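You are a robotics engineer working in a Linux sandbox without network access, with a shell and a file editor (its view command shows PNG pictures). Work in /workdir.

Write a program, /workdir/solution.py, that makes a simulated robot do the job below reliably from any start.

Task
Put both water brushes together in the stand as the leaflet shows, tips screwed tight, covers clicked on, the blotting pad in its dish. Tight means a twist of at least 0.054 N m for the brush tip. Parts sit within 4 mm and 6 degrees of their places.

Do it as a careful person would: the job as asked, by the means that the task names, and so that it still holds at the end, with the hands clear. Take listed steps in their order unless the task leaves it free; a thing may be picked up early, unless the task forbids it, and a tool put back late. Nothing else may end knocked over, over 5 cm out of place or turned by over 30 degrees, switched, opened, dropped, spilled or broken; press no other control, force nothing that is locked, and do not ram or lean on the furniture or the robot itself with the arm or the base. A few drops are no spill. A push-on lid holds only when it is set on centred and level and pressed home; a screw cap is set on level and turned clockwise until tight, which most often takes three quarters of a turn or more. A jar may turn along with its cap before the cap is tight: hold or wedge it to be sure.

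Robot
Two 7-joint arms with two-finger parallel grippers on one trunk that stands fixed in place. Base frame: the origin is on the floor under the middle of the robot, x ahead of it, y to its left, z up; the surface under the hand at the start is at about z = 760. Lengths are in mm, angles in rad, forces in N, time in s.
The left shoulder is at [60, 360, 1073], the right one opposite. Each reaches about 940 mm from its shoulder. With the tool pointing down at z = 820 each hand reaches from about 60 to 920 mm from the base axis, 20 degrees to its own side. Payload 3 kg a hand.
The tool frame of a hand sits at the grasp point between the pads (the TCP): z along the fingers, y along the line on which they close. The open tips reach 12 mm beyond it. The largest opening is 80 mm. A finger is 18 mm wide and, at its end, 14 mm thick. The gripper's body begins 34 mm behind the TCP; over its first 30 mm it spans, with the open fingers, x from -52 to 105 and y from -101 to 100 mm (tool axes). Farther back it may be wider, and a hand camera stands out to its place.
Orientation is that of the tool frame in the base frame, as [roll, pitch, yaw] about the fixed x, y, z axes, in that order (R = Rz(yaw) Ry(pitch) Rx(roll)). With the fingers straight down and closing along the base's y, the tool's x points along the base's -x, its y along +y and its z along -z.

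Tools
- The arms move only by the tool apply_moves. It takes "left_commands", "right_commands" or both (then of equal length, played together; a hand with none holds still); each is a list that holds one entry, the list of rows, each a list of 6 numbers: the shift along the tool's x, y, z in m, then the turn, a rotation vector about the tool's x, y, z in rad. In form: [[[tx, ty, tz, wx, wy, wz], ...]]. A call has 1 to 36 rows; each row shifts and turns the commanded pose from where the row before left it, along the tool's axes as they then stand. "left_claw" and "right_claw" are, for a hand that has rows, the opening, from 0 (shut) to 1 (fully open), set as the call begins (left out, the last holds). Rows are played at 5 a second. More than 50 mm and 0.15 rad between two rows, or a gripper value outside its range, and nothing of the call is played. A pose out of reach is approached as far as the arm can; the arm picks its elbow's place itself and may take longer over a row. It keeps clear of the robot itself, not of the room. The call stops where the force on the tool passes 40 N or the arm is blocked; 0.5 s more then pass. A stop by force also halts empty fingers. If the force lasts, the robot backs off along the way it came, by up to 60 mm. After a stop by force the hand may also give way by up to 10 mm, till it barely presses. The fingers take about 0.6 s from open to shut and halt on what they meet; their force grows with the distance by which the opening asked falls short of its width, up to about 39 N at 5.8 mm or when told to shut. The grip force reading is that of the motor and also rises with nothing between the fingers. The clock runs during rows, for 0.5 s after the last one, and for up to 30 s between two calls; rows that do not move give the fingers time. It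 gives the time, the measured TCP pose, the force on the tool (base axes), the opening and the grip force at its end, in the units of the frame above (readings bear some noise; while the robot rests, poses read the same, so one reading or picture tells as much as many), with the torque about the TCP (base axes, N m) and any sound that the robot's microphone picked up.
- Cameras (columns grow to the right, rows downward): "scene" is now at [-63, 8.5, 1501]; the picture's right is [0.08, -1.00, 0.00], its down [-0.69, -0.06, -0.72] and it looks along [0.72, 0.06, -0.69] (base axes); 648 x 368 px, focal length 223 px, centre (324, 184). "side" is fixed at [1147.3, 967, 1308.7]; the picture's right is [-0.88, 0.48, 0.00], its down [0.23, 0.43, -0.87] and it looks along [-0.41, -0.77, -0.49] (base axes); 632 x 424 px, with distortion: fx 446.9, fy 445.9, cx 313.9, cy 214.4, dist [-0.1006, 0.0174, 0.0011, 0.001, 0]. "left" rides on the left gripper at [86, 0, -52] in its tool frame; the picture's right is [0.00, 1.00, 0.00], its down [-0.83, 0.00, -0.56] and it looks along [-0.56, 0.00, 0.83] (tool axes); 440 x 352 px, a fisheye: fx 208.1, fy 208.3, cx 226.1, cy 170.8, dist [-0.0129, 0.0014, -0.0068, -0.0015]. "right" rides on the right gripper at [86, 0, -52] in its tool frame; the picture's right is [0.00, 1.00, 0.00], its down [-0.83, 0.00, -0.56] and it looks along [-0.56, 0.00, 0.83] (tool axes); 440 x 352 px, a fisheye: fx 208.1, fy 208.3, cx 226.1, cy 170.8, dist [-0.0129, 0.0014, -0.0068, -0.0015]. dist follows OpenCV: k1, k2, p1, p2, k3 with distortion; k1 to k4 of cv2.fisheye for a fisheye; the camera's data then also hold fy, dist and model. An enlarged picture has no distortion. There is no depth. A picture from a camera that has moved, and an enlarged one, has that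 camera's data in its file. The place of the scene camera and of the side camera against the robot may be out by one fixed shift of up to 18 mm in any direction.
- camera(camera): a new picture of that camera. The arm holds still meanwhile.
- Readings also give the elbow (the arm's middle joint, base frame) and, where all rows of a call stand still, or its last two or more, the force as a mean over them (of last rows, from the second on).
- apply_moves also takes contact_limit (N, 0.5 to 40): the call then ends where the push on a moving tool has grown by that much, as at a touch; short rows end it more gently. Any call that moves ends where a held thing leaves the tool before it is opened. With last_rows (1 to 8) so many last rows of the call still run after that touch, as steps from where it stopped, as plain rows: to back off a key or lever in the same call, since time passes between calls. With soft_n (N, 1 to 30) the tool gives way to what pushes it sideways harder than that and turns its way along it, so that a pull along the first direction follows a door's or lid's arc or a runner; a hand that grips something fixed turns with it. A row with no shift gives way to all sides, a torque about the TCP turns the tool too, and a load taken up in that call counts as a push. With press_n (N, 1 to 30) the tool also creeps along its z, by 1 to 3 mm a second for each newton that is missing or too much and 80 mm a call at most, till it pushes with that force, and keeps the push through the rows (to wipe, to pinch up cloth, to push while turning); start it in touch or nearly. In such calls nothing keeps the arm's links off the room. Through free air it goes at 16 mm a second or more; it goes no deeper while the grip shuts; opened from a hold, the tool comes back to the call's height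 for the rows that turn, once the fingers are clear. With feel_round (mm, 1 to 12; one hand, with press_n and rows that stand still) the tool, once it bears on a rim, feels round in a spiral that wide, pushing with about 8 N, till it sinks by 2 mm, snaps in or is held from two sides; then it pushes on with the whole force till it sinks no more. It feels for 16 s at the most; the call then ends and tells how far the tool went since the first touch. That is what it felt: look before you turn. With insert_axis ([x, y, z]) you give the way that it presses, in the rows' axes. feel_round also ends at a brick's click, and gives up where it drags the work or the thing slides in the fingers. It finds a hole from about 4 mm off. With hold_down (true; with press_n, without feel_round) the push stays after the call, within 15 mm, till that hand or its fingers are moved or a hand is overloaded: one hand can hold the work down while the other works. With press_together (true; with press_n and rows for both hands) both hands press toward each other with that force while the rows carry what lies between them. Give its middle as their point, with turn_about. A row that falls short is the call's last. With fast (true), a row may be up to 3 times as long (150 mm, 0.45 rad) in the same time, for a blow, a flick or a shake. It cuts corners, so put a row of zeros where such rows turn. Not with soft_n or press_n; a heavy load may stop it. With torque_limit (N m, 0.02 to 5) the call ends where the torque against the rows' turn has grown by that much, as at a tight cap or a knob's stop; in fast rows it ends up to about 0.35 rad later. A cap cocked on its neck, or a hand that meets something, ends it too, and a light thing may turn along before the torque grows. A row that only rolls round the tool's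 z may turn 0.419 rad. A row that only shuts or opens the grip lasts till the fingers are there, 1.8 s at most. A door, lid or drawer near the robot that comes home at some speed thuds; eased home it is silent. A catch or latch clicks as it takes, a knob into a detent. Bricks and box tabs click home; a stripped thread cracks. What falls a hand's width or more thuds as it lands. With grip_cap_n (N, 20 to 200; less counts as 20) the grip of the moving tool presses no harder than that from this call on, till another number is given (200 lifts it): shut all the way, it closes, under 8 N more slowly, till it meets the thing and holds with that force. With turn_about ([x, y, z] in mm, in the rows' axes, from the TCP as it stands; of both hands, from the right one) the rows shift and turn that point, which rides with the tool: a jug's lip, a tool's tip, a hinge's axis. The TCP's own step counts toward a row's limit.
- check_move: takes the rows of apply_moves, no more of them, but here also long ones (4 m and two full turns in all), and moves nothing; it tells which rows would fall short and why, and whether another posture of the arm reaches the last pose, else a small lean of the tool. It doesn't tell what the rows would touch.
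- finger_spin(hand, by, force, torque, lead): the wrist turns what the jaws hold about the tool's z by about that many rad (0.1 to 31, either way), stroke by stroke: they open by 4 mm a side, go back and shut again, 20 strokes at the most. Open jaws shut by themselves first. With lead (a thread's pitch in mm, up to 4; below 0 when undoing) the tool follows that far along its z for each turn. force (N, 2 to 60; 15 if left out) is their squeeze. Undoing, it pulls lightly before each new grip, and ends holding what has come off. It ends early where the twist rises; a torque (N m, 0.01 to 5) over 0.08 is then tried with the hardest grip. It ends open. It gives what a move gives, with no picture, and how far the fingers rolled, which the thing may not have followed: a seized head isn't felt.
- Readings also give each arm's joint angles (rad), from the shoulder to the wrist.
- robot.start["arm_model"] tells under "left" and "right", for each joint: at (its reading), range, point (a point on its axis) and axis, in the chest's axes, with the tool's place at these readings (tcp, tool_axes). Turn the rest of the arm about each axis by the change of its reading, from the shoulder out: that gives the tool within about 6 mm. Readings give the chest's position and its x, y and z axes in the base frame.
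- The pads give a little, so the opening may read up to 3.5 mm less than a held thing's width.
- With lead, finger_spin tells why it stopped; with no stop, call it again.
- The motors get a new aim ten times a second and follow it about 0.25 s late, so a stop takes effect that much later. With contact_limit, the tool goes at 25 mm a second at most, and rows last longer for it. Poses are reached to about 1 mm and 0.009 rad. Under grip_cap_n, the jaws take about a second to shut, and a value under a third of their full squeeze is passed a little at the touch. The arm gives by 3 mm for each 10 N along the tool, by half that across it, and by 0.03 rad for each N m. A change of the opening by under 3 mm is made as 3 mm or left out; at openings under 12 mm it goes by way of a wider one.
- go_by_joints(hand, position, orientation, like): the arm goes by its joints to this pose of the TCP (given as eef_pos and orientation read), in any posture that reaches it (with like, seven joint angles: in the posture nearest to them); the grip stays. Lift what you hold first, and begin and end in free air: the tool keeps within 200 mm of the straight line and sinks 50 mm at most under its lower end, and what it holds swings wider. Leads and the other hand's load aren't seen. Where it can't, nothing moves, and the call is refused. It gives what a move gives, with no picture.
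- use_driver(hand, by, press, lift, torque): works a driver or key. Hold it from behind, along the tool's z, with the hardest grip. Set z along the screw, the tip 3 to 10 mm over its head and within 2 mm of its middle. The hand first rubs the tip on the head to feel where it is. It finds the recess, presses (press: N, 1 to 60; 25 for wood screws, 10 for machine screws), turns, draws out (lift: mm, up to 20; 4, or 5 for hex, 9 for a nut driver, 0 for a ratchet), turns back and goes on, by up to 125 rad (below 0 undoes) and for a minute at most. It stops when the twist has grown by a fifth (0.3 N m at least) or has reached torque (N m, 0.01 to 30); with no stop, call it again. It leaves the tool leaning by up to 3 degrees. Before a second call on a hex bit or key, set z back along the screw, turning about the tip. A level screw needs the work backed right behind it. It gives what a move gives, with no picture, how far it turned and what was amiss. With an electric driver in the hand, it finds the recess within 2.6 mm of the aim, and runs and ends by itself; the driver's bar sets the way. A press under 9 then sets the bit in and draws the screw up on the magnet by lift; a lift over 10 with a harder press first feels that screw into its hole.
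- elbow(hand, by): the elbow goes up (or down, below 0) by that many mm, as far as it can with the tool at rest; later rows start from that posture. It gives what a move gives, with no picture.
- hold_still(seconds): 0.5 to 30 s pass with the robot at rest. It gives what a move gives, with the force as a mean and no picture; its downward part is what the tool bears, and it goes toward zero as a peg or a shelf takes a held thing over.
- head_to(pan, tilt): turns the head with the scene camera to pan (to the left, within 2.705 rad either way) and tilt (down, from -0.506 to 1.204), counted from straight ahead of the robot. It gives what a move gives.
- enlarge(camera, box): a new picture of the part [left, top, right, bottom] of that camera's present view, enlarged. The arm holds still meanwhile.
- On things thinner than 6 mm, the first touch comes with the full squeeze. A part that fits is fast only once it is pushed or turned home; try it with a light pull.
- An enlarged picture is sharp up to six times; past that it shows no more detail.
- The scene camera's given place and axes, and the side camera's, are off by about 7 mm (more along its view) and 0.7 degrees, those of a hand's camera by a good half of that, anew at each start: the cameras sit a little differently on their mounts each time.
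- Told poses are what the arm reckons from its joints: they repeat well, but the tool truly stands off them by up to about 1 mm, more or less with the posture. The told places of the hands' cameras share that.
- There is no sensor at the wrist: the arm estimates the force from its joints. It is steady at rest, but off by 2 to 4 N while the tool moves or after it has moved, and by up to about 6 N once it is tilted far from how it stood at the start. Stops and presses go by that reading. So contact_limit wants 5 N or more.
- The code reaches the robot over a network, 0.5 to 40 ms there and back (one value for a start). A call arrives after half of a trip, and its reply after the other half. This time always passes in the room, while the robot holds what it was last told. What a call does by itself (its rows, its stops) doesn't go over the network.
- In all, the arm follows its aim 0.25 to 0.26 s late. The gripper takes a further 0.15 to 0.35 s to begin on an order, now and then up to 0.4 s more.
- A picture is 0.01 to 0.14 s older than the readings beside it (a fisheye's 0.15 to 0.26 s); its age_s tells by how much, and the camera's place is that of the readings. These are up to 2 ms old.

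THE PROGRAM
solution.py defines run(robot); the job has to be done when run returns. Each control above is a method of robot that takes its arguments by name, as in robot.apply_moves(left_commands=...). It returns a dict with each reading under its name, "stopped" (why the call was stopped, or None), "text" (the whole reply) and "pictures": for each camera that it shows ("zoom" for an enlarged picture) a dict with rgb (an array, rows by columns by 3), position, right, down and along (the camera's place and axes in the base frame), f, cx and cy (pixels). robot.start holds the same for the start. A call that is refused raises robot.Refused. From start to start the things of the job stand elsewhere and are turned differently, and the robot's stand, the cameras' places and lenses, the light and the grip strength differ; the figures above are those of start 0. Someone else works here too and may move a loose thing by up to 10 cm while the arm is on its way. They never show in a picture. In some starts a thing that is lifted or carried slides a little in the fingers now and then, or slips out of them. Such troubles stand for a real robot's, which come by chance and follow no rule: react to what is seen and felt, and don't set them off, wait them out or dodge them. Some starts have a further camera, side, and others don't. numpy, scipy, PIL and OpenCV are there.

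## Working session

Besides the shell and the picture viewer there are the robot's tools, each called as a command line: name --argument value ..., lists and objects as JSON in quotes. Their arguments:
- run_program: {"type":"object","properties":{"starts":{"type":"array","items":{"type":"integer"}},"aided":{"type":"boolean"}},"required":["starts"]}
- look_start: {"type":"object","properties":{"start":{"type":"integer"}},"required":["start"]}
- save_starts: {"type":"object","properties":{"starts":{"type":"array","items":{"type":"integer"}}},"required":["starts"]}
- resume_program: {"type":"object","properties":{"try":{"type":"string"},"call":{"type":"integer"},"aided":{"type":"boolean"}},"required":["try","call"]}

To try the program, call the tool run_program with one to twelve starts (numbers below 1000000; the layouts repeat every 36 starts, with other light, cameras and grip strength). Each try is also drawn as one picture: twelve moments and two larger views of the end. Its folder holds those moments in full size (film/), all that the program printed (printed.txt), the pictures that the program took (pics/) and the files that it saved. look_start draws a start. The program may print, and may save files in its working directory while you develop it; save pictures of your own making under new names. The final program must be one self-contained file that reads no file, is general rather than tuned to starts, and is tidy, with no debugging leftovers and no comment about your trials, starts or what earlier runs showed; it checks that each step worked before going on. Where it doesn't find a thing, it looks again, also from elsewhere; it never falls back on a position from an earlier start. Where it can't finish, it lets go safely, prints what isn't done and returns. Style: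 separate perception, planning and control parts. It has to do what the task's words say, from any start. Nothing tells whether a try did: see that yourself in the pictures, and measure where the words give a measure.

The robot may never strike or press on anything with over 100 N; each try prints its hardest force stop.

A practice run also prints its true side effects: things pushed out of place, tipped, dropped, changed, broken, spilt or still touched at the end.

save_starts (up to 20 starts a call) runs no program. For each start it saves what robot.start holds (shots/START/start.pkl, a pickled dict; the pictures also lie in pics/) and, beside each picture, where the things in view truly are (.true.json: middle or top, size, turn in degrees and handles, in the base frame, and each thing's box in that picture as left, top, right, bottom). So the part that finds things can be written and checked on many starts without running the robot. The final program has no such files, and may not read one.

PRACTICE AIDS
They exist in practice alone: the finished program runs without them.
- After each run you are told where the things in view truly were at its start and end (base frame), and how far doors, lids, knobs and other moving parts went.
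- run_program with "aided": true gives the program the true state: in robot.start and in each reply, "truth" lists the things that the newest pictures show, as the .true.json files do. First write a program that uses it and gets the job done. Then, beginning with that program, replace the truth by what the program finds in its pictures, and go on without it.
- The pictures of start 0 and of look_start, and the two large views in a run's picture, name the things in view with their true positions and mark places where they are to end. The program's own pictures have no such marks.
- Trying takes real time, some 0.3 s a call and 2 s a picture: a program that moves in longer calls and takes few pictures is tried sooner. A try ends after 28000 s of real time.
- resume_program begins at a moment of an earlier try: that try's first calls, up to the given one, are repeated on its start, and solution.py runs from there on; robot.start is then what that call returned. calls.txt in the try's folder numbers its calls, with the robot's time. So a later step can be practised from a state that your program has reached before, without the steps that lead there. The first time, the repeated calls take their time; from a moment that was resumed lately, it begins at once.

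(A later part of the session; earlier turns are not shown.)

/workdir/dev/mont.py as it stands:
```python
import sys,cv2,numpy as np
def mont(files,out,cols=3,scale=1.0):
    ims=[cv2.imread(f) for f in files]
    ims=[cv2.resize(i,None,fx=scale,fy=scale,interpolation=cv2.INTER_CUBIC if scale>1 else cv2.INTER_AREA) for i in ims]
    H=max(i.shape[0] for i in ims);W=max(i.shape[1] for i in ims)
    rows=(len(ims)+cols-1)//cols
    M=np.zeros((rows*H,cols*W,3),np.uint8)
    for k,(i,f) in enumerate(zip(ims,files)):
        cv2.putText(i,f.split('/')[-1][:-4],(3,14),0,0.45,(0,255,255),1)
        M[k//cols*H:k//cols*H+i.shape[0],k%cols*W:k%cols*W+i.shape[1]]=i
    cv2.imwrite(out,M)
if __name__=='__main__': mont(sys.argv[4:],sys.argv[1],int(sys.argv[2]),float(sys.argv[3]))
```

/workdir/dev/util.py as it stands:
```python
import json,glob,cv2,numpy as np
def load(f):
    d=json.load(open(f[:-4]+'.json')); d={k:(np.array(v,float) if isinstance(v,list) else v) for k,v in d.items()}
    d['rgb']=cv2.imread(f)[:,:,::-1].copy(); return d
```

```bash
cd /workdir; cat dev/t2.py; cat dev/s0.py; cat summ.py; ls shots/0 shots/0/pics; cat shots/0/pics/000_scene.true.json; ls runs
```

```text
exec(open('dev/base.py').read()); exec(open('dev/kin.py').read()); exec(open('dev/util.py').read())
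from scipy.optimize import least_squares
from scipy.ndimage import map_coordinates, gaussian_filter
np.set_printoptions(precision=2,suppress=True,linewidth=200)
F=sorted(glob.glob('runs/006_start0/pics/*zoom.png'))[:7]; pics=[load(f) for f in F]
def proj(pic,c,P):
    R=np.c_[pic['right'],pic['down'],pic['along']]; p=pic['position']+R@c[:3]; R=R@rot(c[3:6]/100)
    d=(P-p)@R; return np.c_[pic['cx']+pic['f']*d[:,0]/d[:,2],pic['cy']+pic['f']*d[:,1]/d[:,2]]
names='hw v0 v1 sp hu hv l0 l1 lv zl dv dh ve'.split()
D0=np.array([36,-48,48,23,7,9,-18,-12,10,-15,-77,21,-113.])
def rect(u0,u1,v0,v1,z,sign,n=12):
    C=np.array([[u0,v0,z],[u1,v0,z],[u1,v1,z],[u0,v1,z]]); out=[]
    for i in range(4):
        a,b=C[i],C[(i+1)%4]; t=np.linspace(.15,.85,n)[:,None]; d=(b-a)/np.linalg.norm(b-a)
        out.append((a+t*(b-a),np.tile(sign*np.array([d[1],-d[0],0]),(n,1))))
    return out
def model(x):
    hw,v0,v1,sp,hu,hv,l0,l1,lv,zl,dv,dh,ve=x[10:]
    E=rect(-hw,hw,v0,v1,0,1)
    for s in(-1,1): E+=rect(-hu,hu,s*sp-hv,s*sp+hv,0,-1)+rect(l0,l1,s*sp-lv,s*sp+lv,0,-1)
    e=rect(-hw,hw,ve,v0-8,zl,1); E+=[e[0],e[1],e[3]]
    e=rect(-dh,dh,dv-dh,dv+dh,zl,-1); E+=e
    P=np.vstack([e[0] for e in E]);N=np.vstack([e[1] for e in E]); R=rot([0,0,x[9]/100])
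    return P@R.T+x[6:9],N@R.T
x=np.r_[np.zeros(6),730,60.5,800,0,D0]
for rng in (14,10,6,4,3,3):
    obs=[]
    P,N=model(x)
    for pic in pics:
        g=gaussian_filter(pic['rgb'].min(2).astype(float),0.8)
        a=proj(pic,x[:6],P); T=np.cross(N,[0,0,1.]); t=proj(pic,x[:6],P+T)-a; n=np.c_[t[:,1],-t[:,0]]; n/=np.linalg.norm(n,axis=1)[:,None]
        n*=np.sign(((proj(pic,x[:6],P+N)-a)*n).sum(1))[:,None]
        s=np.arange(-rng,rng+.01,.25); Q=a[:,None]+n[:,None]*s[None,:,None]
        v=map_coordinates(g,[Q[...,1]-.5,Q[...,0]-.5],order=3,mode='nearest'); d=-np.gradient(v,s,axis=1); k=d.argmax(1)
        ok=(d.max(1)>5)&(k>0)&(k<len(s)-1)&(a.min(1)>5)&(a.max(1)<435)
        obs.append((ok,a+n*s[k][:,None],n))
    def res(x):
        P,N=model(x)
        return np.concatenate([((proj(pic,x[:6],P)-q)*n).sum(1)[ok] for pic,(ok,q,n) in zip(pics,obs)]+[(x[10:]-D0)*.2,[(x[10]-36)*100]])
    r=least_squares(res,x,loss='cauchy',f_scale=max(.5,rng/5)); x=r.x
    print(rng,np.median(np.abs(r.fun)),x[:10],dict(zip(names,x[10:].round(2).tolist())))
P,N=model(x)
for i,pic in enumerate(pics):
    im=cv2.resize(pic['rgb'][:,:,::-1],None,fx=2,fy=2)
    for u in proj(pic,x[:6],P): cv2.circle(im,tuple((u*2).astype(int)),1,(0,255,0),-1)
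    cv2.imwrite(f'/tmp/o{i}.png',im)
START0={'arm_model': {'left': {'at': [0.11606, -0.37559, 0.14626, 2.43055, 0.06056, 1.08402, 0.22515], 'range': [[-2.86234, 2.86234], [-1.72788, 1.72788], [-2.86234, 2.86234], [0.10472, 3.03687], [-2.86234, 2.86234], [-0.57596, 3.12414], [-3.64774, 2.07694]], 'point': [[60.0, 360.0, 0.0], [60.0, 360.0, 0.0], [-55.1, 373.4, 294.0], [18.9, 352.7, 323.9], [386.2, 263.9, 217.0], [386.2, 263.9, 217.0], [472.0, 244.4, 110.0]], 'axis': [[0.0, 0.0, -1.0], [0.1159, 0.9933, 0.0], [0.3644, -0.0425, -0.9303], [0.2493, 0.967, 0.0534], [-0.8617, 0.1962, 0.468], [0.222, 0.975, 0.0], [0.0002, 0.0, 1.0]], 'slides': [False, False, False, False, False, False, False], 'tcp': [472.0, 244.4, 10.0], 'tool_axes': [[-1.0, -0.0013, 0.0002], [-0.0013, 1.0, 0.0], [-0.0002, 0.0, -1.0]]}, 'right': {'at': [0.24749, 0.29444, 0.09198, 1.80275, -0.03107, 1.04563, 0.35081], 'range': [[-2.86234, 2.86234], [-1.72788, 1.72788], [-2.86234, 2.86234], [0.10472, 3.03687], [-2.86234, 2.86234], [-0.57596, 3.12414], [-3.64774, 2.07694]], 'point': [[60.0, -360.0, 0.0], [60.0, -360.0, 0.0], [148.9, -337.5, 302.4], [223.3, -310.9, 278.6], [575.0, -184.9, 157.5], [575.0, -184.9, 157.5], [657.7, -154.6, 50.5]], 'axis': [[0.0, 0.0, 1.0], [-0.2449, 0.9695, 0.0], [0.2813, 0.0711, 0.957], [-0.3291, 0.9439, 0.0267], [0.8126, 0.2975, -0.5012], [-0.3439, 0.939, -0.0002], [0.0003, -0.0001, -1.0]], 'slides': [False, False, False, False, False, False, False], 'tcp': [657.7, -154.6, -49.5], 'tool_axes': [[-1.0, -0.0002, -0.0003], [-0.0002, 1.0, -0.0001], [0.0003, -0.0001, -1.0]]}}, 'chest position': [-0.1, 0.1, 1072.9], 'lens': {'left': {'f': 208.1, 'cx': 226.1, 'cy': 170.8, 'fy': 208.3, 'dist': [-0.0129, 0.0014, -0.0068, -0.0015], 'model': 'fisheye'}, 'right': {'f': 208.1, 'cx': 226.1, 'cy': 170.8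, 'fy': 208.3, 'dist': [-0.0129, 0.0014, -0.0068, -0.0015], 'model': 'fisheye'}}}
import json,glob,pickle,sys
for s in range(36):
    T={}
    for c in ['scene','side','left','right']:
        try: d=json.load(open(f'shots/{s}/pics/000_{c}.true.json'))
        except Exception: continue
        for t in d['things']:
            T[(t['name'],tuple(t.get('centre',[0])))]=t
    st=pickle.load(open(f'shots/{s}/start.pkl','rb'))
    print('==',s,list(st['pictures']),st['left_eef_pos'],st['right_eef_pos'],st['chest position'],st['head pan, tilt'])
    for k,t in sorted(T.items()):
        if k[0] in ('blotting pad','brush barrel','brush tip','brush cover','brush stand','project board','water brush leaflet'):
            print('  ',t['name'],t['centre'],t.get('size'),t.get('yaw'),t.get('tilt'),t.get('foot_top_z'))
    print('   others:',[k[0] for k in T if k[0] not in ('blotting pad','brush barrel','brush tip','brush cover','brush stand','project board','water brush leaflet')])
shots/0:
pics
start.pkl

shots/0/pics:
000_left.json
000_left.png
000_left.true.json
000_right.json
000_right.png
000_right.true.json
000_scene.json
000_scene.png
000_scene.true.json
000_side.json
000_side.png
000_side.true.json
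{"time_s": 0.0, "things": [{"name": "blotting pad", "centre": [789.0, 183.0, 777.0], "size": [40.0, 40.0, 22.0], "yaw": 61.0, "tilt": 0, "foot_top_z": [766.0, 788.0], "box": [301, 166, 312, 175]}, {"name": "brush barrel", "centre": [740.0, 180.0, 780.0], "size": [17.0, 13.0, 95.0], "yaw": -180.0, "tilt": 90, "foot_top_z": [774.0, 787.0], "box": [295, 175, 315, 179]}, {"name": "brush barrel", "centre": [740.0, -120.0, 780.0], "size": [17.0, 13.0, 95.0], "yaw": 0.0, "tilt": 90, "foot_top_z": [774.0, 787.0], "box": [358, 178, 379, 183]}, {"name": "brush tip", "centre": [646.0, -179.0, 771.0], "size": [16.0, 16.0, 57.0], "yaw": -100.0, "tilt": 103, "foot_top_z": [756.0, 787.0]}, {"name": "brush cover", "centre": [746.0, 266.0, 770.0], "size": [15.0, 15.0, 48.0], "yaw": 135.0, "tilt": 99, "foot_top_z": [757.0, 784.0]}, {"name": "brush tip", "centre": [794.0, -154.0, 770.0], "size": [16.0, 16.0, 57.0], "yaw": 19.0, "tilt": 107, "foot_top_z": [754.0, 786.0]}, {"name": "brush cover", "centre": [620.0, -64.0, 773.0], "size": [15.0, 15.0, 48.0], "yaw": 37.0, "tilt": 90, "foot_top_z": [764.0, 783.0], "box": [352, 196, 363, 204]}, {"name": "brush stand", "centre": [730.0, 27.0, 783.0], "size": [163.0, 72.0, 34.0], "yaw": -90.0, "tilt": 0, "foot_top_z": [766.0, 800.0], "box": [319, 171, 355, 189]}, {"name": "project board", "centre": [700.0, 30.0, 770.0], "size": [440.0, 180.0, 20.0], "yaw": -90.0, "tilt": 0, "foot_top_z": [760.0, 780.0], "box": [285, 172, 387, 206]}, {"name": "blank white card", "centre": [867.0, -166.0, 765.0], "corners": [[907.0, -223.0, 765.0], [909.0, -110.0, 765.0], [827.0, -109.0, 765.0], [825.0, -222.0, 765.0]], "top_z": 765.0, "own_corners": [[825.0, -222.0, 765.0], [907.0, -223.0, 765.0], [909.0, -110.0, 765.0], [827.0, -109.0, 765.0]], "lies_open": 1.0, "box":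 [365, 161, 389, 173]}, {"name": "sponge", "centre": [880.0, -325.0, 776.0], "corners": [[927.0, -299.0, 763.0], [838.0, -291.0, 763.0], [833.0, -351.0, 763.0], [922.0, -359.0, 777.0]], "top_z": 792.0, "box": [401, 157, 417, 174]}, {"name": "water brush", "centre": [864.0, 81.0, 772.0], "size": [14.0, 14.0, 96.0], "yaw": 146.0, "tilt": 90, "foot_top_z": [765.0, 779.0], "box": [323, 158, 334, 169]}, {"name": "water brush leaflet", "centre": [668.0, 528.0, 893.0], "size": [420.0, 193.0, 265.0], "yaw": -89.0, "tilt": 0, "foot_top_z": [760.0, 1025.0], "box": [167, 129, 279, 203]}, {"name": "terry cloth", "centre": [994.0, -68.0, 772.0], "corners": [[1066.0, 34.0, 770.0], [948.0, 21.0, 772.0], [932.0, -153.0, 772.0], [1024.0, -203.0, 771.0]], "top_z": 782.0, "own_corners": [[1006.0, 27.0, 768.0], [979.0, -119.0, 768.0], [981.0, -202.0, 772.0], [955.0, 9.0, 781.0]], "lies_open": 0.52, "box": [334, 142, 383, 158]}, {"name": "ink mixing dish", "centre": [1005.0, -285.0, 773.0], "size": [72.0, 70.0, 26.0], "yaw": -90.0, "tilt": 0, "foot_top_z": [760.0, 786.0], "box": [391, 151, 404, 155]}, {"name": "brush head", "centre": [920.0, 122.0, 772.0], "size": [15.0, 14.0, 57.0], "yaw": 150.0, "tilt": 90, "foot_top_z": [765.0, 780.0]}]}003_start0
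004_start0
005_start0
006_start0
007_start0
008_start0
009_start0
010_start0
011_start0
012_start0
013_start0
014_start0
015_start0
016_start0
017_start0
```

View /workdir/start0/pics/000_scene.png

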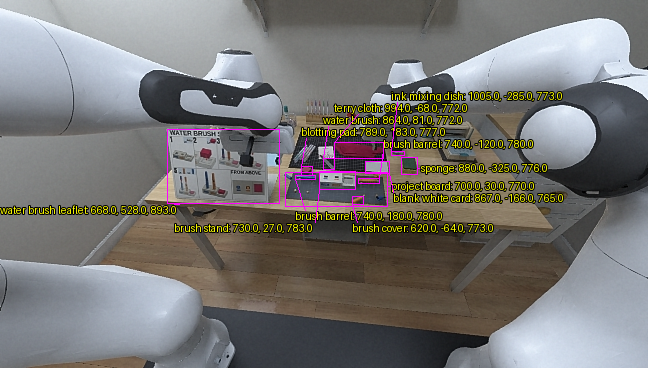

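```bash
cd /workdir; ls runs/006_start0/pics/*zoom.png; python3 dev/mont.py /tmp/m.png 4 1.0 $(ls runs/006_start0/pics/*zoom.png | head -16); python3 summ.py | grep -E "==|pad|tip|cover|board" | cut -c1-170 | head -130
```

```text
runs/006_start0/pics/004_zoom.png
runs/006_start0/pics/008_zoom.png
runs/006_start0/pics/011_zoom.png
runs/006_start0/pics/015_zoom.png
runs/006_start0/pics/019_zoom.png
runs/006_start0/pics/022_zoom.png
runs/006_start0/pics/026_zoom.png
runs/006_start0/pics/029_zoom.png
runs/006_start0/pics/032_zoom.png
runs/006_start0/pics/036_zoom.png
runs/006_start0/pics/039_zoom.png
runs/006_start0/pics/044_zoom.png
runs/006_start0/pics/048_zoom.png
runs/006_start0/pics/052_zoom.png
runs/006_start0/pics/055_zoom.png
runs/006_start0/pics/059_zoom.png
runs/006_start0/pics/062_zoom.png
runs/006_start0/pics/066_zoom.png
runs/006_start0/pics/072_zoom.png
runs/006_start0/pics/076_zoom.png
runs/006_start0/pics/079_zoom.png
== 0 ['scene', 'right', 'left', 'side'] [472.1, 244.3, 1083.0] [657.8, -154.6, 1023.6] [-0.1, 0.1, 1072.9] [0.086, 0.761]
   blotting pad [789.0, 183.0, 777.0] [40.0, 40.0, 22.0] 61.0 0 [766.0, 788.0]
   brush cover [620.0, -64.0, 773.0] [15.0, 15.0, 48.0] 37.0 90 [764.0, 783.0]
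   brush cover [746.0, 266.0, 770.0] [15.0, 15.0, 48.0] 135.0 99 [757.0, 784.0]
   brush tip [646.0, -179.0, 771.0] [16.0, 16.0, 57.0] -100.0 103 [756.0, 787.0]
   brush tip [794.0, -154.0, 770.0] [16.0, 16.0, 57.0] 19.0 107 [754.0, 786.0]
   project board [700.0, 30.0, 770.0] [440.0, 180.0, 20.0] -90.0 0 [760.0, 780.0]
== 1 ['scene', 'right', 'left', 'side'] [631.1, 198.6, 1027.2] [535.8, -313.4, 1040.8] [0.2, 0.2, 1073.0] [0.075, 0.77]
   blotting pad [678.0, -117.0, 777.0] [40.0, 40.0, 22.0] 22.0 0 [766.0, 788.0]
   brush cover [705.0, 37.0, 773.0] [15.0, 15.0, 48.0] -67.0 90 [765.0, 782.0]
   brush cover [857.0, 92.0, 768.0] [15.0, 15.0, 48.0] 23.0 90 [758.0, 778.0]
   brush tip [649.0, 104.0, 768.0] [16.0, 16.0, 57.0] -116.0 89 [758.0, 779.0]
   brush tip [762.0, -169.0, 772.0] [16.0, 16.0, 57.0] 1.0 100 [757.0, 787.0]
   project board [750.0, -20.0, 770.0] [440.0, 180.0, 20.0] -90.0 0 [760.0, 780.0]
== 2 ['scene', 'right', 'left', 'side'] [484.3, 22.6, 1116.9] [403.5, -354.5, 1067.4] [0.2, -0.1, 1073.0] [-0.105, 0.782]
   blotting pad [555.0, -237.0, 776.0] [40.0, 40.0, 22.0] 13.0 14 [760.0, 793.0]
   brush cover [656.0, -288.0, 773.0] [15.0, 15.0, 48.0] -53.0 89 [764.0, 783.0]
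   brush cover [661.0, -214.0, 774.0] [15.0, 15.0, 48.0] 46.0 90 [764.0, 783.0]
   brush tip [602.0, -108.0, 772.0] [16.0, 16.0, 57.0] 88.0 100 [757.0, 786.0]
   brush tip [747.0, 67.0, 769.0] [16.0, 16.0, 57.0] -63.0 88 [759.0, 779.0]
   project board [650.0, -70.0, 770.0] [440.0, 180.0, 20.0] -90.0 0 [760.0, 780.0]
== 3 ['scene', 'right', 'left', 'side'] [563.6, 283.3, 1085.4] [587.4, -158.0, 1034.6] [0.1, -0.0, 1073.2] [0.173, 0.744]
   blotting pad [703.0, 28.0, 777.0] [40.0, 40.0, 22.0] -96.0 0 [766.0, 788.0]
   brush cover [634.0, 216.0, 768.0] [15.0, 15.0, 48.0] -63.0 90 [757.0, 778.0]
   brush cover [697.0, 72.0, 773.0] [15.0, 15.0, 48.0] -51.0 90 [764.0, 783.0]
   brush tip [675.0, 136.0, 772.0] [16.0, 16.0, 57.0] -156.0 100 [757.0, 787.0]
   brush tip [859.0, 107.0, 766.0] [16.0, 16.0, 57.0] -143.0 101 [750.0, 782.0]
   project board [750.0, 80.0, 770.0] [440.0, 180.0, 20.0] -90.0 0 [760.0, 780.0]
== 4 ['scene', 'right', 'left', 'side'] [561.4, 109.5, 1088.4] [520.1, -329.2, 1081.7] [0.0, -0.0, 1073.0] [-0.159, 0.822]
   blotting pad [544.0, -156.0, 777.0] [40.0, 40.0, 22.0] -105.0 0 [766.0, 788.0]
   brush cover [568.0, -239.0, 774.0] [15.0, 15.0, 48.0] 50.0 90 [764.0, 784.0]
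   brush cover [594.0, 32.0, 774.0] [15.0, 15.0, 48.0] 38.0 90 [764.0, 784.0]
   brush tip [511.0, -18.0, 771.0] [16.0, 16.0, 57.0] -175.0 103 [757.0, 785.0]
   brush tip [592.0, 71.0, 772.0] [16.0, 16.0, 57.0] 68.0 101 [756.0, 788.0]
   project board [600.0, -120.0, 770.0] [440.0, 180.0, 20.0] -90.0 0 [760.0, 780.0]
== 5 ['scene', 'right', 'left', 'side'] [652.9, 104.7, 1063.0] [545.6, -372.8, 1073.3] [-0.2, 0.1, 1072.9] [-0.098, 0.716]
   blotting pad [668.0, -105.0, 777.0] [40.0, 40.0, 22.0] 174.0 0 [766.0, 788.0]
   brush cover [729.0, -281.0, 773.0] [15.0, 15.0, 48.0] -19.0 90 [764.0, 783.0]
   brush cover [852.0, -58.0, 771.0] [15.0, 15.0, 48.0] -39.0 82 [759.0, 783.0]
   brush tip [749.0, -180.0, 772.0] [16.0, 16.0, 57.0] 49.0 100 [758.0, 786.0]
   brush tip [755.0, 95.0, 772.0] [16.0, 16.0, 57.0] -14.0 100 [757.0, 786.0]
   project board [750.0, -70.0, 770.0] [440.0, 180.0, 20.0] -90.0 0 [760.0, 780.0]
== 6 ['scene', 'right', 'left', 'side'] [388.7, 620.7, 1023.9] [525.1, -323.3, 1042.2] [-0.2, 0.0, 1073.1] [-0.093, 0.775]
   blotting pad [613.0, -56.0, 777.0] [40.0, 40.0, 22.0] -9.0 0 [766.0, 788.0]
   brush cover [667.0, -174.0, 773.0] [15.0, 15.0, 48.0] 86.0 90 [765.0, 782.0]
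   brush cover [776.0, 126.0, 774.0] [15.0, 15.0, 48.0] -36.0 90 [764.0, 784.0]
   brush tip [646.0, -215.0, 772.0] [16.0, 16.0, 57.0] -155.0 100 [756.0, 788.0]
   brush tip [667.0, 222.0, 766.0] [16.0, 16.0, 57.0] -157.0 101 [752.0, 779.0]
   project board [700.0, -20.0, 770.0] [440.0, 180.0, 20.0] -90.0 0 [760.0, 780.0]
== 7 ['scene', 'right', 'left', 'side'] [631.5, 179.5, 1050.3] [452.6, -312.5, 1072.5] [-0.2, 0.0, 1073.0] [0.01, 0.756]
   blotting pad [598.0, -151.0, 775.0] [40.0, 40.0, 22.0] 154.0 10 [760.0, 791.0]
   brush cover [618.0, -91.0, 773.0] [15.0, 15.0, 48.0] 1.0 90 [764.0, 783.0]
   brush cover [619.0, 65.0, 773.0] [15.0, 15.0, 48.0] -63.0 90 [764.0, 783.0]
   brush tip [596.0, 99.0, 766.0] [16.0, 16.0, 57.0] -154.0 100 [750.0, 781.0]
   brush tip [703.0, 208.0, 770.0] [16.0, 16.0, 57.0] 105.0 109 [752.0, 788.0]
   project board [700.0, -20.0, 770.0] [440.0, 180.0, 20.0] -90.0 0 [760.0, 780.0]
== 8 ['scene', 'right', 'left', 'side'] [471.9, 295.2, 1120.6] [528.9, -236.4, 1104.7] [-0.2, -0.2, 1072.9] [0.154, 0.831]
   blotting pad [505.0, 208.0, 776.0] [40.0, 40.0, 22.0] 17.0 14 [760.0, 793.0]
   brush cover [523.0, 101.0, 773.0] [15.0, 15.0, 48.0] -51.0 90 [764.0, 783.0]
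   brush cover [551.0, -41.0, 773.0] [15.0, 15.0, 48.0] -53.0 90 [764.0, 783.0]
   brush tip [595.0, 181.0, 772.0] [16.0, 16.0, 57.0] 92.0 100 [757.0, 786.0]
   brush tip [696.0, -153.0, 770.0] [16.0, 16.0, 57.0] -174.0 87 [760.0, 779.0]
   project board [600.0, 30.0, 770.0] [440.0, 180.0, 20.0] -90.0 0 [760.0, 780.0]
== 9 ['scene', 'right', 'left', 'side'] [620.1, 172.8, 1052.7] [523.7, -220.7, 1048.2] [0.1, 0.1, 1072.9] [0.047, 0.735]
   blotting pad [653.0, 112.0, 776.0] [40.0, 40.0, 22.0] -63.0 12 [760.0, 792.0]
   brush cover [729.0, -228.0, 773.0] [15.0, 15.0, 48.0] -2.0 90 [764.0, 783.0]
   brush cover [737.0, 159.0, 773.0] [15.0, 15.0, 48.0] -73.0 90 [764.0, 783.0]
   brush tip [718.0, -107.0, 772.0] [16.0, 16.0, 57.0] -44.0 100 [756.0, 788.0]
   brush tip [821.0, 113.0, 772.0] [16.0, 16.0, 57.0] -74.0 100 [757.0, 786.0]
   project board [750.0, -20.0, 770.0] [440.0, 180.0, 20.0] -90.0 0 [760.0, 780.0]
== 10 ['scene', 'right', 'left', 'side'] [562.8, 298.5, 1116.1] [557.4, -247.0, 1115.0] [0.1, 0.1, 1073.0] [0.091, 0.819]
   blotting pad [582.0, 191.0, 777.0] [40.0, 40.0, 22.0] 94.0 0 [766.0, 788.0]
   brush cover [574.0, 69.0, 773.0] [15.0, 15.0, 48.0] 108.0 90 [764.0, 783.0]
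   brush cover [645.0, 147.0, 773.0] [15.0, 15.0, 48.0] 22.0 90 [764.0, 783.0]
   brush tip [530.0, -5.0, 766.0] [16.0, 16.0, 57.0] 45.0 101 [749.0, 782.0]
   brush tip [593.0, -178.0, 772.0] [16.0, 16.0, 57.0] 120.0 99 [758.0, 786.0]
   project board [650.0, -20.0, 770.0] [440.0, 180.0, 20.0] -90.0 0 [760.0, 780.0]
== 11 ['scene', 'right', 'left', 'side'] [628.6, 252.1, 1029.9] [592.3, -231.2, 1048.7] [-0.1, 0.1, 1073.0] [0.035, 0.744]
   blotting pad [640.0, 30.0, 777.0] [40.0, 40.0, 22.0] -90.0 0 [766.0, 788.0]
   brush cover [624.0, -15.0, 773.0] [15.0, 15.0, 48.0] 71.0 90 [764.0, 783.0]
   brush cover [624.0, 161.0, 773.0] [15.0, 15.0, 48.0] 55.0 90 [764.0, 783.0]
   brush tip [650.0, -54.0, 772.0] [16.0, 16.0, 57.0] -162.0 100 [757.0, 786.0]
   brush tip [656.0, -118.0, 772.0] [16.0, 16.0, 57.0] -43.0 100 [758.0, 786.0]
   project board [700.0, 30.0, 770.0] [440.0, 180.0, 20.0] -90.0 0 [760.0, 780.0]
== 12 ['scene', 'right', 'left', 'side'] [521.8, 183.2, 1113.0] [558.1, -342.8, 1064.3] [0.1, -0.0, 1073.1] [-0.117, 0.745]
   blotting pad [653.0, -65.0, 776.0] [40.0, 40.0, 22.0] -16.0 12 [760.0, 792.0]
   brush cover [707.0, 47.0, 773.0] [15.0, 15.0, 48.0] -106.0 90 [764.0, 783.0]
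   brush cover [727.0, -288.0, 768.0] [15.0, 15.0, 48.0] -37.0 90 [758.0, 777.0]
   brush tip [658.0, 62.0, 771.0] [16.0, 16.0, 57.0] 113.0 84 [758.0, 783.0]
   brush tip [859.0, 232.0, 766.0] [16.0, 16.0, 57.0] 3.0 101 [750.0, 781.0]
== 13 ['scene', 'right', 'left', 'side'] [489.1, 197.2, 1042.1] [550.4, -242.3, 1072.3] [0.1, -0.1, 1072.9] [0.051, 0.819]
   blotting pad [552.0, 148.0, 775.0] [40.0, 40.0, 22.0] 106.0 12 [760.0, 791.0]
   brush cover [515.0, -20.0, 767.0] [15.0, 15.0, 48.0] 59.0 90 [757.0, 778.0]
   brush cover [632.0, -178.0, 773.0] [15.0, 15.0, 48.0] 87.0 90 [764.0, 783.0]
   brush tip [748.0, 58.0, 768.0] [16.0, 16.0, 57.0] 39.0 89 [757.0, 780.0]
   brush tip [749.0, 28.0, 768.0] [16.0, 16.0, 57.0] 38.0 89 [757.0, 780.0]
   project board [650.0, -20.0, 770.0] [440.0, 180.0, 20.0] -90.0 0 [760.0, 780.0]
== 14 ['scene', 'right', 'left', 'side'] [562.3, 352.6, 1076.3] [622.7, -168.6, 1083.6] [-0.0, 0.2, 1072.9] [0.162, 0.81]
   blotting pad [514.0, 144.0, 777.0] [40.0, 40.0, 22.0] 0.0 0 [766.0, 788.0]
   brush cover [526.0, 0.0, 773.0] [15.0, 15.0, 48.0] 3.0 90 [764.0, 783.0]
   brush cover [541.0, 48.0, 773.0] [15.0, 15.0, 48.0] -15.0 90 [764.0, 783.0]
   brush tip [499.0, 265.0, 770.0] [16.0, 16.0, 57.0] -175.0 109 [752.0, 788.0]
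   brush tip [596.0, 183.0, 772.0] [16.0, 16.0, 57.0] -1.0 100 [757.0, 786.0]
   project board [600.0, 80.0, 770.0] [440.0, 180.0, 20.0] -90.0 0 [760.0, 780.0]
== 15 ['scene', 'right', 'left', 'side'] [478.8, 78.0, 1034.8] [434.9, -297.9, 1033.8] [0.0, -0.0, 1073.0] [-0.168, 0.757]
   blotting pad [619.0, -113.0, 777.0] [40.0, 40.0, 22.0] 16.0 0 [766.0, 788.0]
   brush cover [675.0, -341.0, 768.0] [15.0, 15.0, 48.0] -113.0 90 [757.0, 778.0]
   brush cover [802.0, -96.0, 770.0] [15.0, 15.0, 48.0] 54.0 98 [759.0, 781.0]
   brush tip [669.0, -240.0, 772.0] [16.0, 16.0, 57.0] 153.0 100 [756.0, 788.0]
   brush tip [696.0, 138.0, 772.0] [16.0, 16.0, 57.0] 129.0 100 [757.0, 786.0]
   project board [700.0, -70.0, 770.0] [440.0, 180.0, 20.0] -90.0 0 [760.0, 780.0]
== 16 ['scene', 'right', 'left', 'side'] [408.5, 45.9, 1076.0] [392.3, -363.6, 1056.2] [-0.2, -0.1, 1073.2] [-0.208, 0.752]
   blotting pad [683.0, -280.0, 777.0] [40.0, 40.0, 22.0] -128.0 0 [766.0, 788.0]
   brush cover [688.0, -194.0, 774.0] [15.0, 15.0, 48.0] 21.0 90 [766.0, 781.0]
   brush cover [838.0, -257.0, 774.0] [15.0, 15.0, 48.0] -21.0 90 [766.0, 781.0]
   brush tip [635.0, -102.0, 766.0] [16.0, 16.0, 57.0] -44.0 101 [749.0, 782.0]
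   brush tip [667.0, -37.0, 772.0] [16.0, 16.0, 57.0] 139.0 101 [758.0, 785.0]
== 17 ['scene', 'right', 'left', 'side'] [572.1, 282.8, 1053.5] [623.2, -188.6, 1050.2] [0.0, 0.1, 1073.0] [0.162, 0.834]
   blotting pad [539.0, 170.0, 777.0] [40.0, 40.0, 22.0] -98.0 0 [766.0, 788.0]
   brush cover [524.0, 283.0, 773.0] [15.0, 15.0, 48.0] 54.0 90 [764.0, 783.0]
   brush cover [568.0, -15.0, 773.0] [15.0, 15.0, 48.0] 96.0 90 [764.0, 783.0]
   brush tip [525.0, 244.0, 772.0] [16.0, 16.0, 57.0] 79.0 101 [757.0, 786.0]
   brush tip [573.0, -123.0, 772.0] [16.0, 16.0, 57.0] -63.0 100 [756.0, 787.0]
   project board [600.0, 80.0, 770.0] [440.0, 180.0, 20.0] -90.0 0 [760.0, 780.0]
== 18 ['scene', 'right', 'left', 'side'] [534.2, 183.5, 1031.3] [563.4, -239.8, 1077.6] [-0.0, -0.0, 1072.9] [0.007, 0.813]
   blotting pad [593.0, 4.0, 777.0] [40.0, 40.0, 22.0] 53.0 0 [766.0, 788.0]
   brush cover [573.0, -88.0, 774.0] [15.0, 15.0, 48.0] -30.0 90 [766.0, 781.0]
   brush cover [641.0, 90.0, 774.0] [15.0, 15.0, 48.0] -5.0 90 [766.0, 781.0]
   brush tip [623.0, -83.0, 772.0] [16.0, 16.0, 57.0] -58.0 100 [759.0, 785.0]
   brush tip [628.0, -229.0, 772.0] [16.0, 16.0, 57.0] -140.0 101 [759.0, 785.0]
```

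View /tmp/m.png

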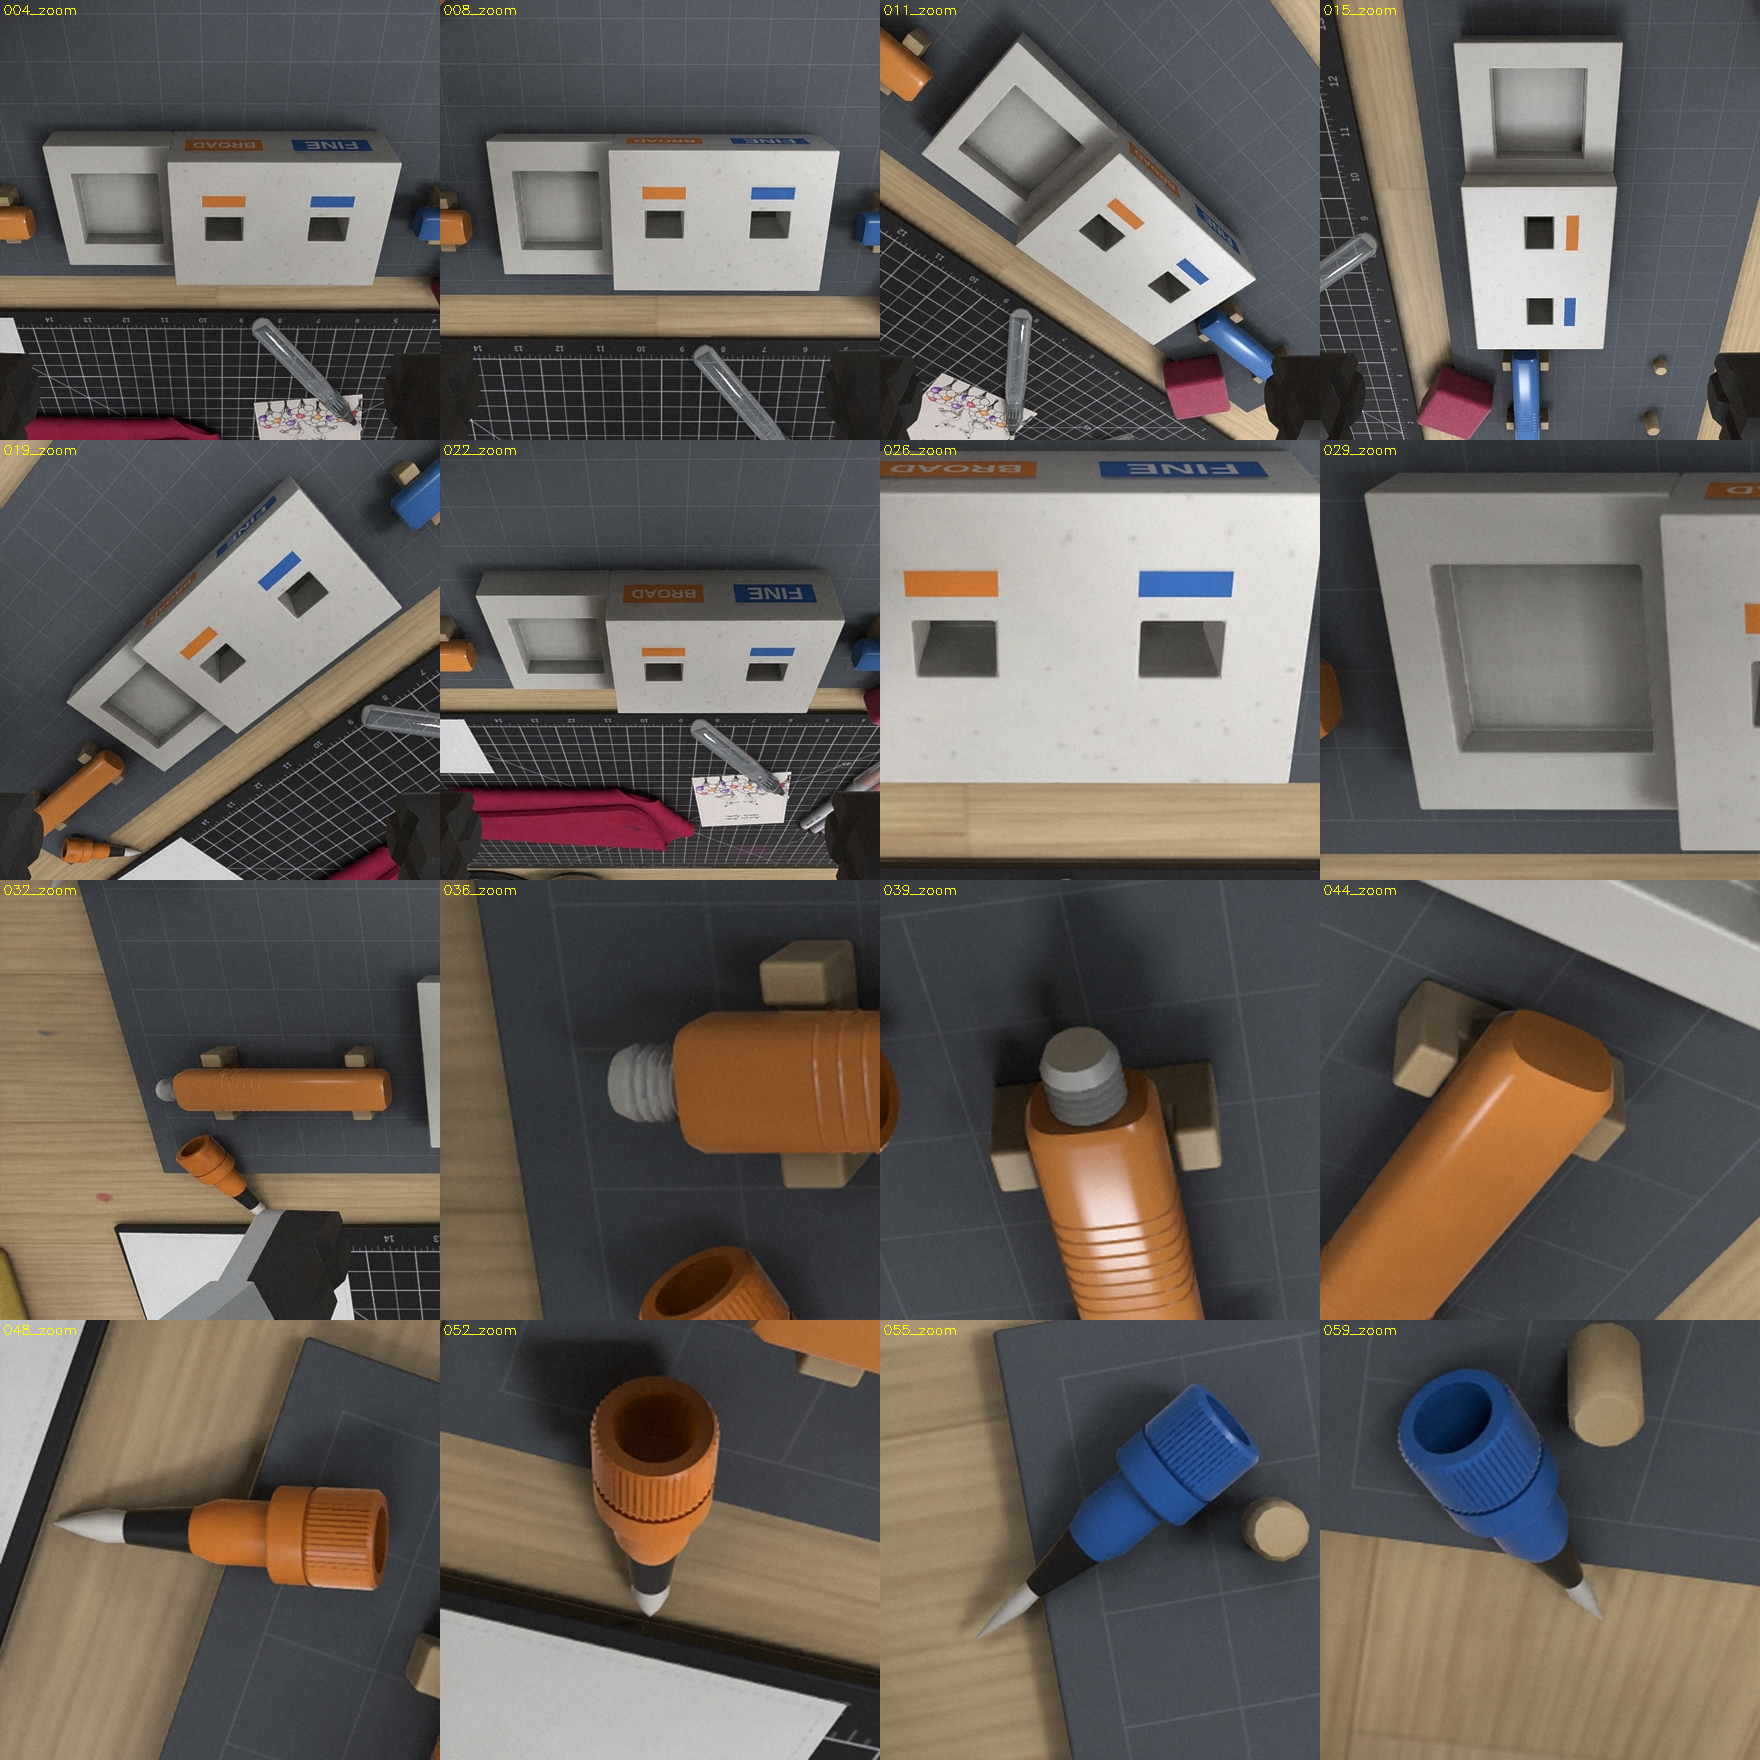

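```bash
cd /workdir; python3 dev/mont.py /tmp/m.png 4 1.0 $(ls runs/006_start0/pics/*zoom.png | tail -5) $(ls runs/008_start0/pics/*zoom.png | head -3) $(ls runs/012_start0/pics/*zoom.png | head -4) $(ls runs/016_start0/pics/*zoom.png | head -4); ls runs/0{05,08,09,12,13,16}_start0/pics/*zoom.png | wc -l; python3 - <<E
import json,glob
for s in range(36):
    for c in ['scene','side']:
        try: d=json.load(open(f'shots/{s}/pics/000_{c}.true.json'))
        except: print(s,'no',c); continue
        for t in d['things']:
            if t['name']=='brush stand' and c=='scene': print(s,t['centre'],t['yaw'],end=' | ')
E
cat runs/016_start0/printed.txt | cut -c1-220 | head -40
```

```text
38
0 [730.0, 27.0, 783.0] -90.0 | 1 [780.0, -24.0, 783.0] -90.0 | 2 [680.0, -73.0, 783.0] -90.0 | 3 [780.0, 77.0, 783.0] -90.0 | 4 [630.0, -123.0, 783.0] -90.0 | 5 [780.0, -73.0, 783.0] -90.0 | 7 [730.0, -24.0, 783.0] -90.0 | 8 [630.0, 26.0, 783.0] -90.0 | 9 [780.0, -23.0, 783.0] -90.0 | 10 [680.0, -24.0, 783.0] -90.0 | 11 [730.0, 26.0, 783.0] -90.0 | 13 [680.0, -23.0, 783.0] -90.0 | 14 [630.0, 77.0, 783.0] -90.0 | 15 [730.0, -74.0, 783.0] -90.0 | 17 [630.0, 76.0, 783.0] -90.0 | 18 [680.0, -74.0, 783.0] -90.0 | 19 [730.0, -124.0, 783.0] -90.0 | 20 [780.0, -73.0, 783.0] -90.0 | 21 [680.0, 26.0, 783.0] -90.0 | 22 [780.0, -24.0, 783.0] -90.0 | 23 [630.0, 77.0, 783.0] -90.0 | 24 [680.0, 26.0, 783.0] -90.0 | 25 [780.0, -24.0, 783.0] -90.0 | 26 [630.0, -73.0, 783.0] -90.0 | 27 [680.0, 26.0, 783.0] -90.0 | 28 [780.0, 26.0, 783.0] -90.0 | 29 [730.0, 27.0, 783.0] -90.0 | 30 [730.0, -73.0, 783.0] -90.0 | 31 [730.0, -24.0, 783.0] -90.0 | 33 [730.0, 26.0, 783.0] -90.0 | 35 [680.0, 26.0, 783.0] -90.0 | grip r t 225.1 [728.6  30.6 885.1] err [0. 0. 0.] [ 0.09 -0.07  0.  ] F [-0.6, 1.0, 0.3] w 14.5 19.1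 
 r t 226.2 [728.4  30.9 885.1] err [-0.2  0.3  0. ] [ 0.1  -0.06 -0.21] F [0.5, 0.0, 1.0] w 14.5 19.2 
grip r t 228.4 [728.4  30.9 885.1] err [-0.2  0.3  0. ] [ 0.1  -0.06 -0.21] F [0.5, 0.0, 0.9] w 27.5 0.1 
  T brush barrel [730.0, 30.0, 821.0] 90.0 0 [774.0, 869.0]
  T brush tip [730.0, 30.0, 889.0] -172.0 0 [860.0, 917.0]
  T brush stand [730.0, 27.0, 783.0] -90.0 0 [766.0, 800.0]
 r t 229.8 [728.4  30.5 955.7] err [-0.2 -0.1  0.6] [ 0.44 -0.16 -0.21] F [-1.7, 0.0, 1.8] w 27.5 0.0 
jump r t 233.6 [617.2 -59.4 892.7] err [0.21 0.61 0.4 ] [-0.2  -0.25 -0.07] F [-2.2, 3.0, -1.1] w 27.5 0.1 
   q [ 0.63  0.49 -0.04  1.89 -0.69  0.86 -1.13] [ 0.  0. -0. -0. -0.  0.  0.]
 r t 234.9 [617.  -60.4 811.9] err [ 0.01 -0.39 -0.4 ] [-0.13  0.13 -0.1 ] F [-1.3, 2.5, -0.2] w 27.5 0.1 
 r t 236.7 [616.8 -60.1 782.8] err [-0.19 -0.09  0.5 ] [-0.13  0.13 -0.1 ] F [-0.4, 0.8, 2.2] w 27.5 0.2 
grip r t 238.8 [616.8 -60.1 783. ] err [-0.19 -0.09  0.7 ] [-0.13  0.13 -0.1 ] F [0.6, 0.8, 2.6] w 14.1 38.8 
 r t 240.6 [616.7 -60.1 942.1] err [-0.29 -0.09 -0.2 ] [-0.03  0.    0.1 ] F [-0.2, 1.1, 0.5] w 14.1 38.8 
  T brush cover [620.0, -64.0, 933.0] 36.0 90 [923.0, 942.0]
off [  6.82   5.72 -29.  ] [0. 0. 1.]
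jump r t 245.7 [683.5 -25.9 966.5] err [ 0.12 -0.13  0.2 ] [-0.    0.16  0.26] F [1.7, 1.5, 0.8] w 14.1 39.3 
   q [ 0.63  0.45 -0.11  1.84  2.42  0.26 -2.48] [ 0.03 -0.   -0.03  0.   -0.02  0.01  0.03]
 r t 247.0 [723.3  24.1 952.3] err [-0.08 -0.13  0.  ] [-0.01 -0.06 -0.11] F [1.2, 2.6, 3.4] w 14.1 39.0 
  T brush tip [730.0, 30.0, 889.0] -172.0 0 [860.0, 917.0]
  T brush cover [730.0, 30.0, 946.0] -125.0 0 [922.0, 970.0]
 r t 252.4 [723.8  25.  907.4] err [0.42 0.77 3.1 ] [ 0.11 -0.2  -0.11] F [0.0, 0.8, 8.4] w 14.1 39.1 
  T brush tip [731.0, 31.0, 888.0] -172.0 1 [860.0, 917.0]
  T brush cover [731.0, 31.0, 902.0] -125.0 0 [878.0, 926.0]
```

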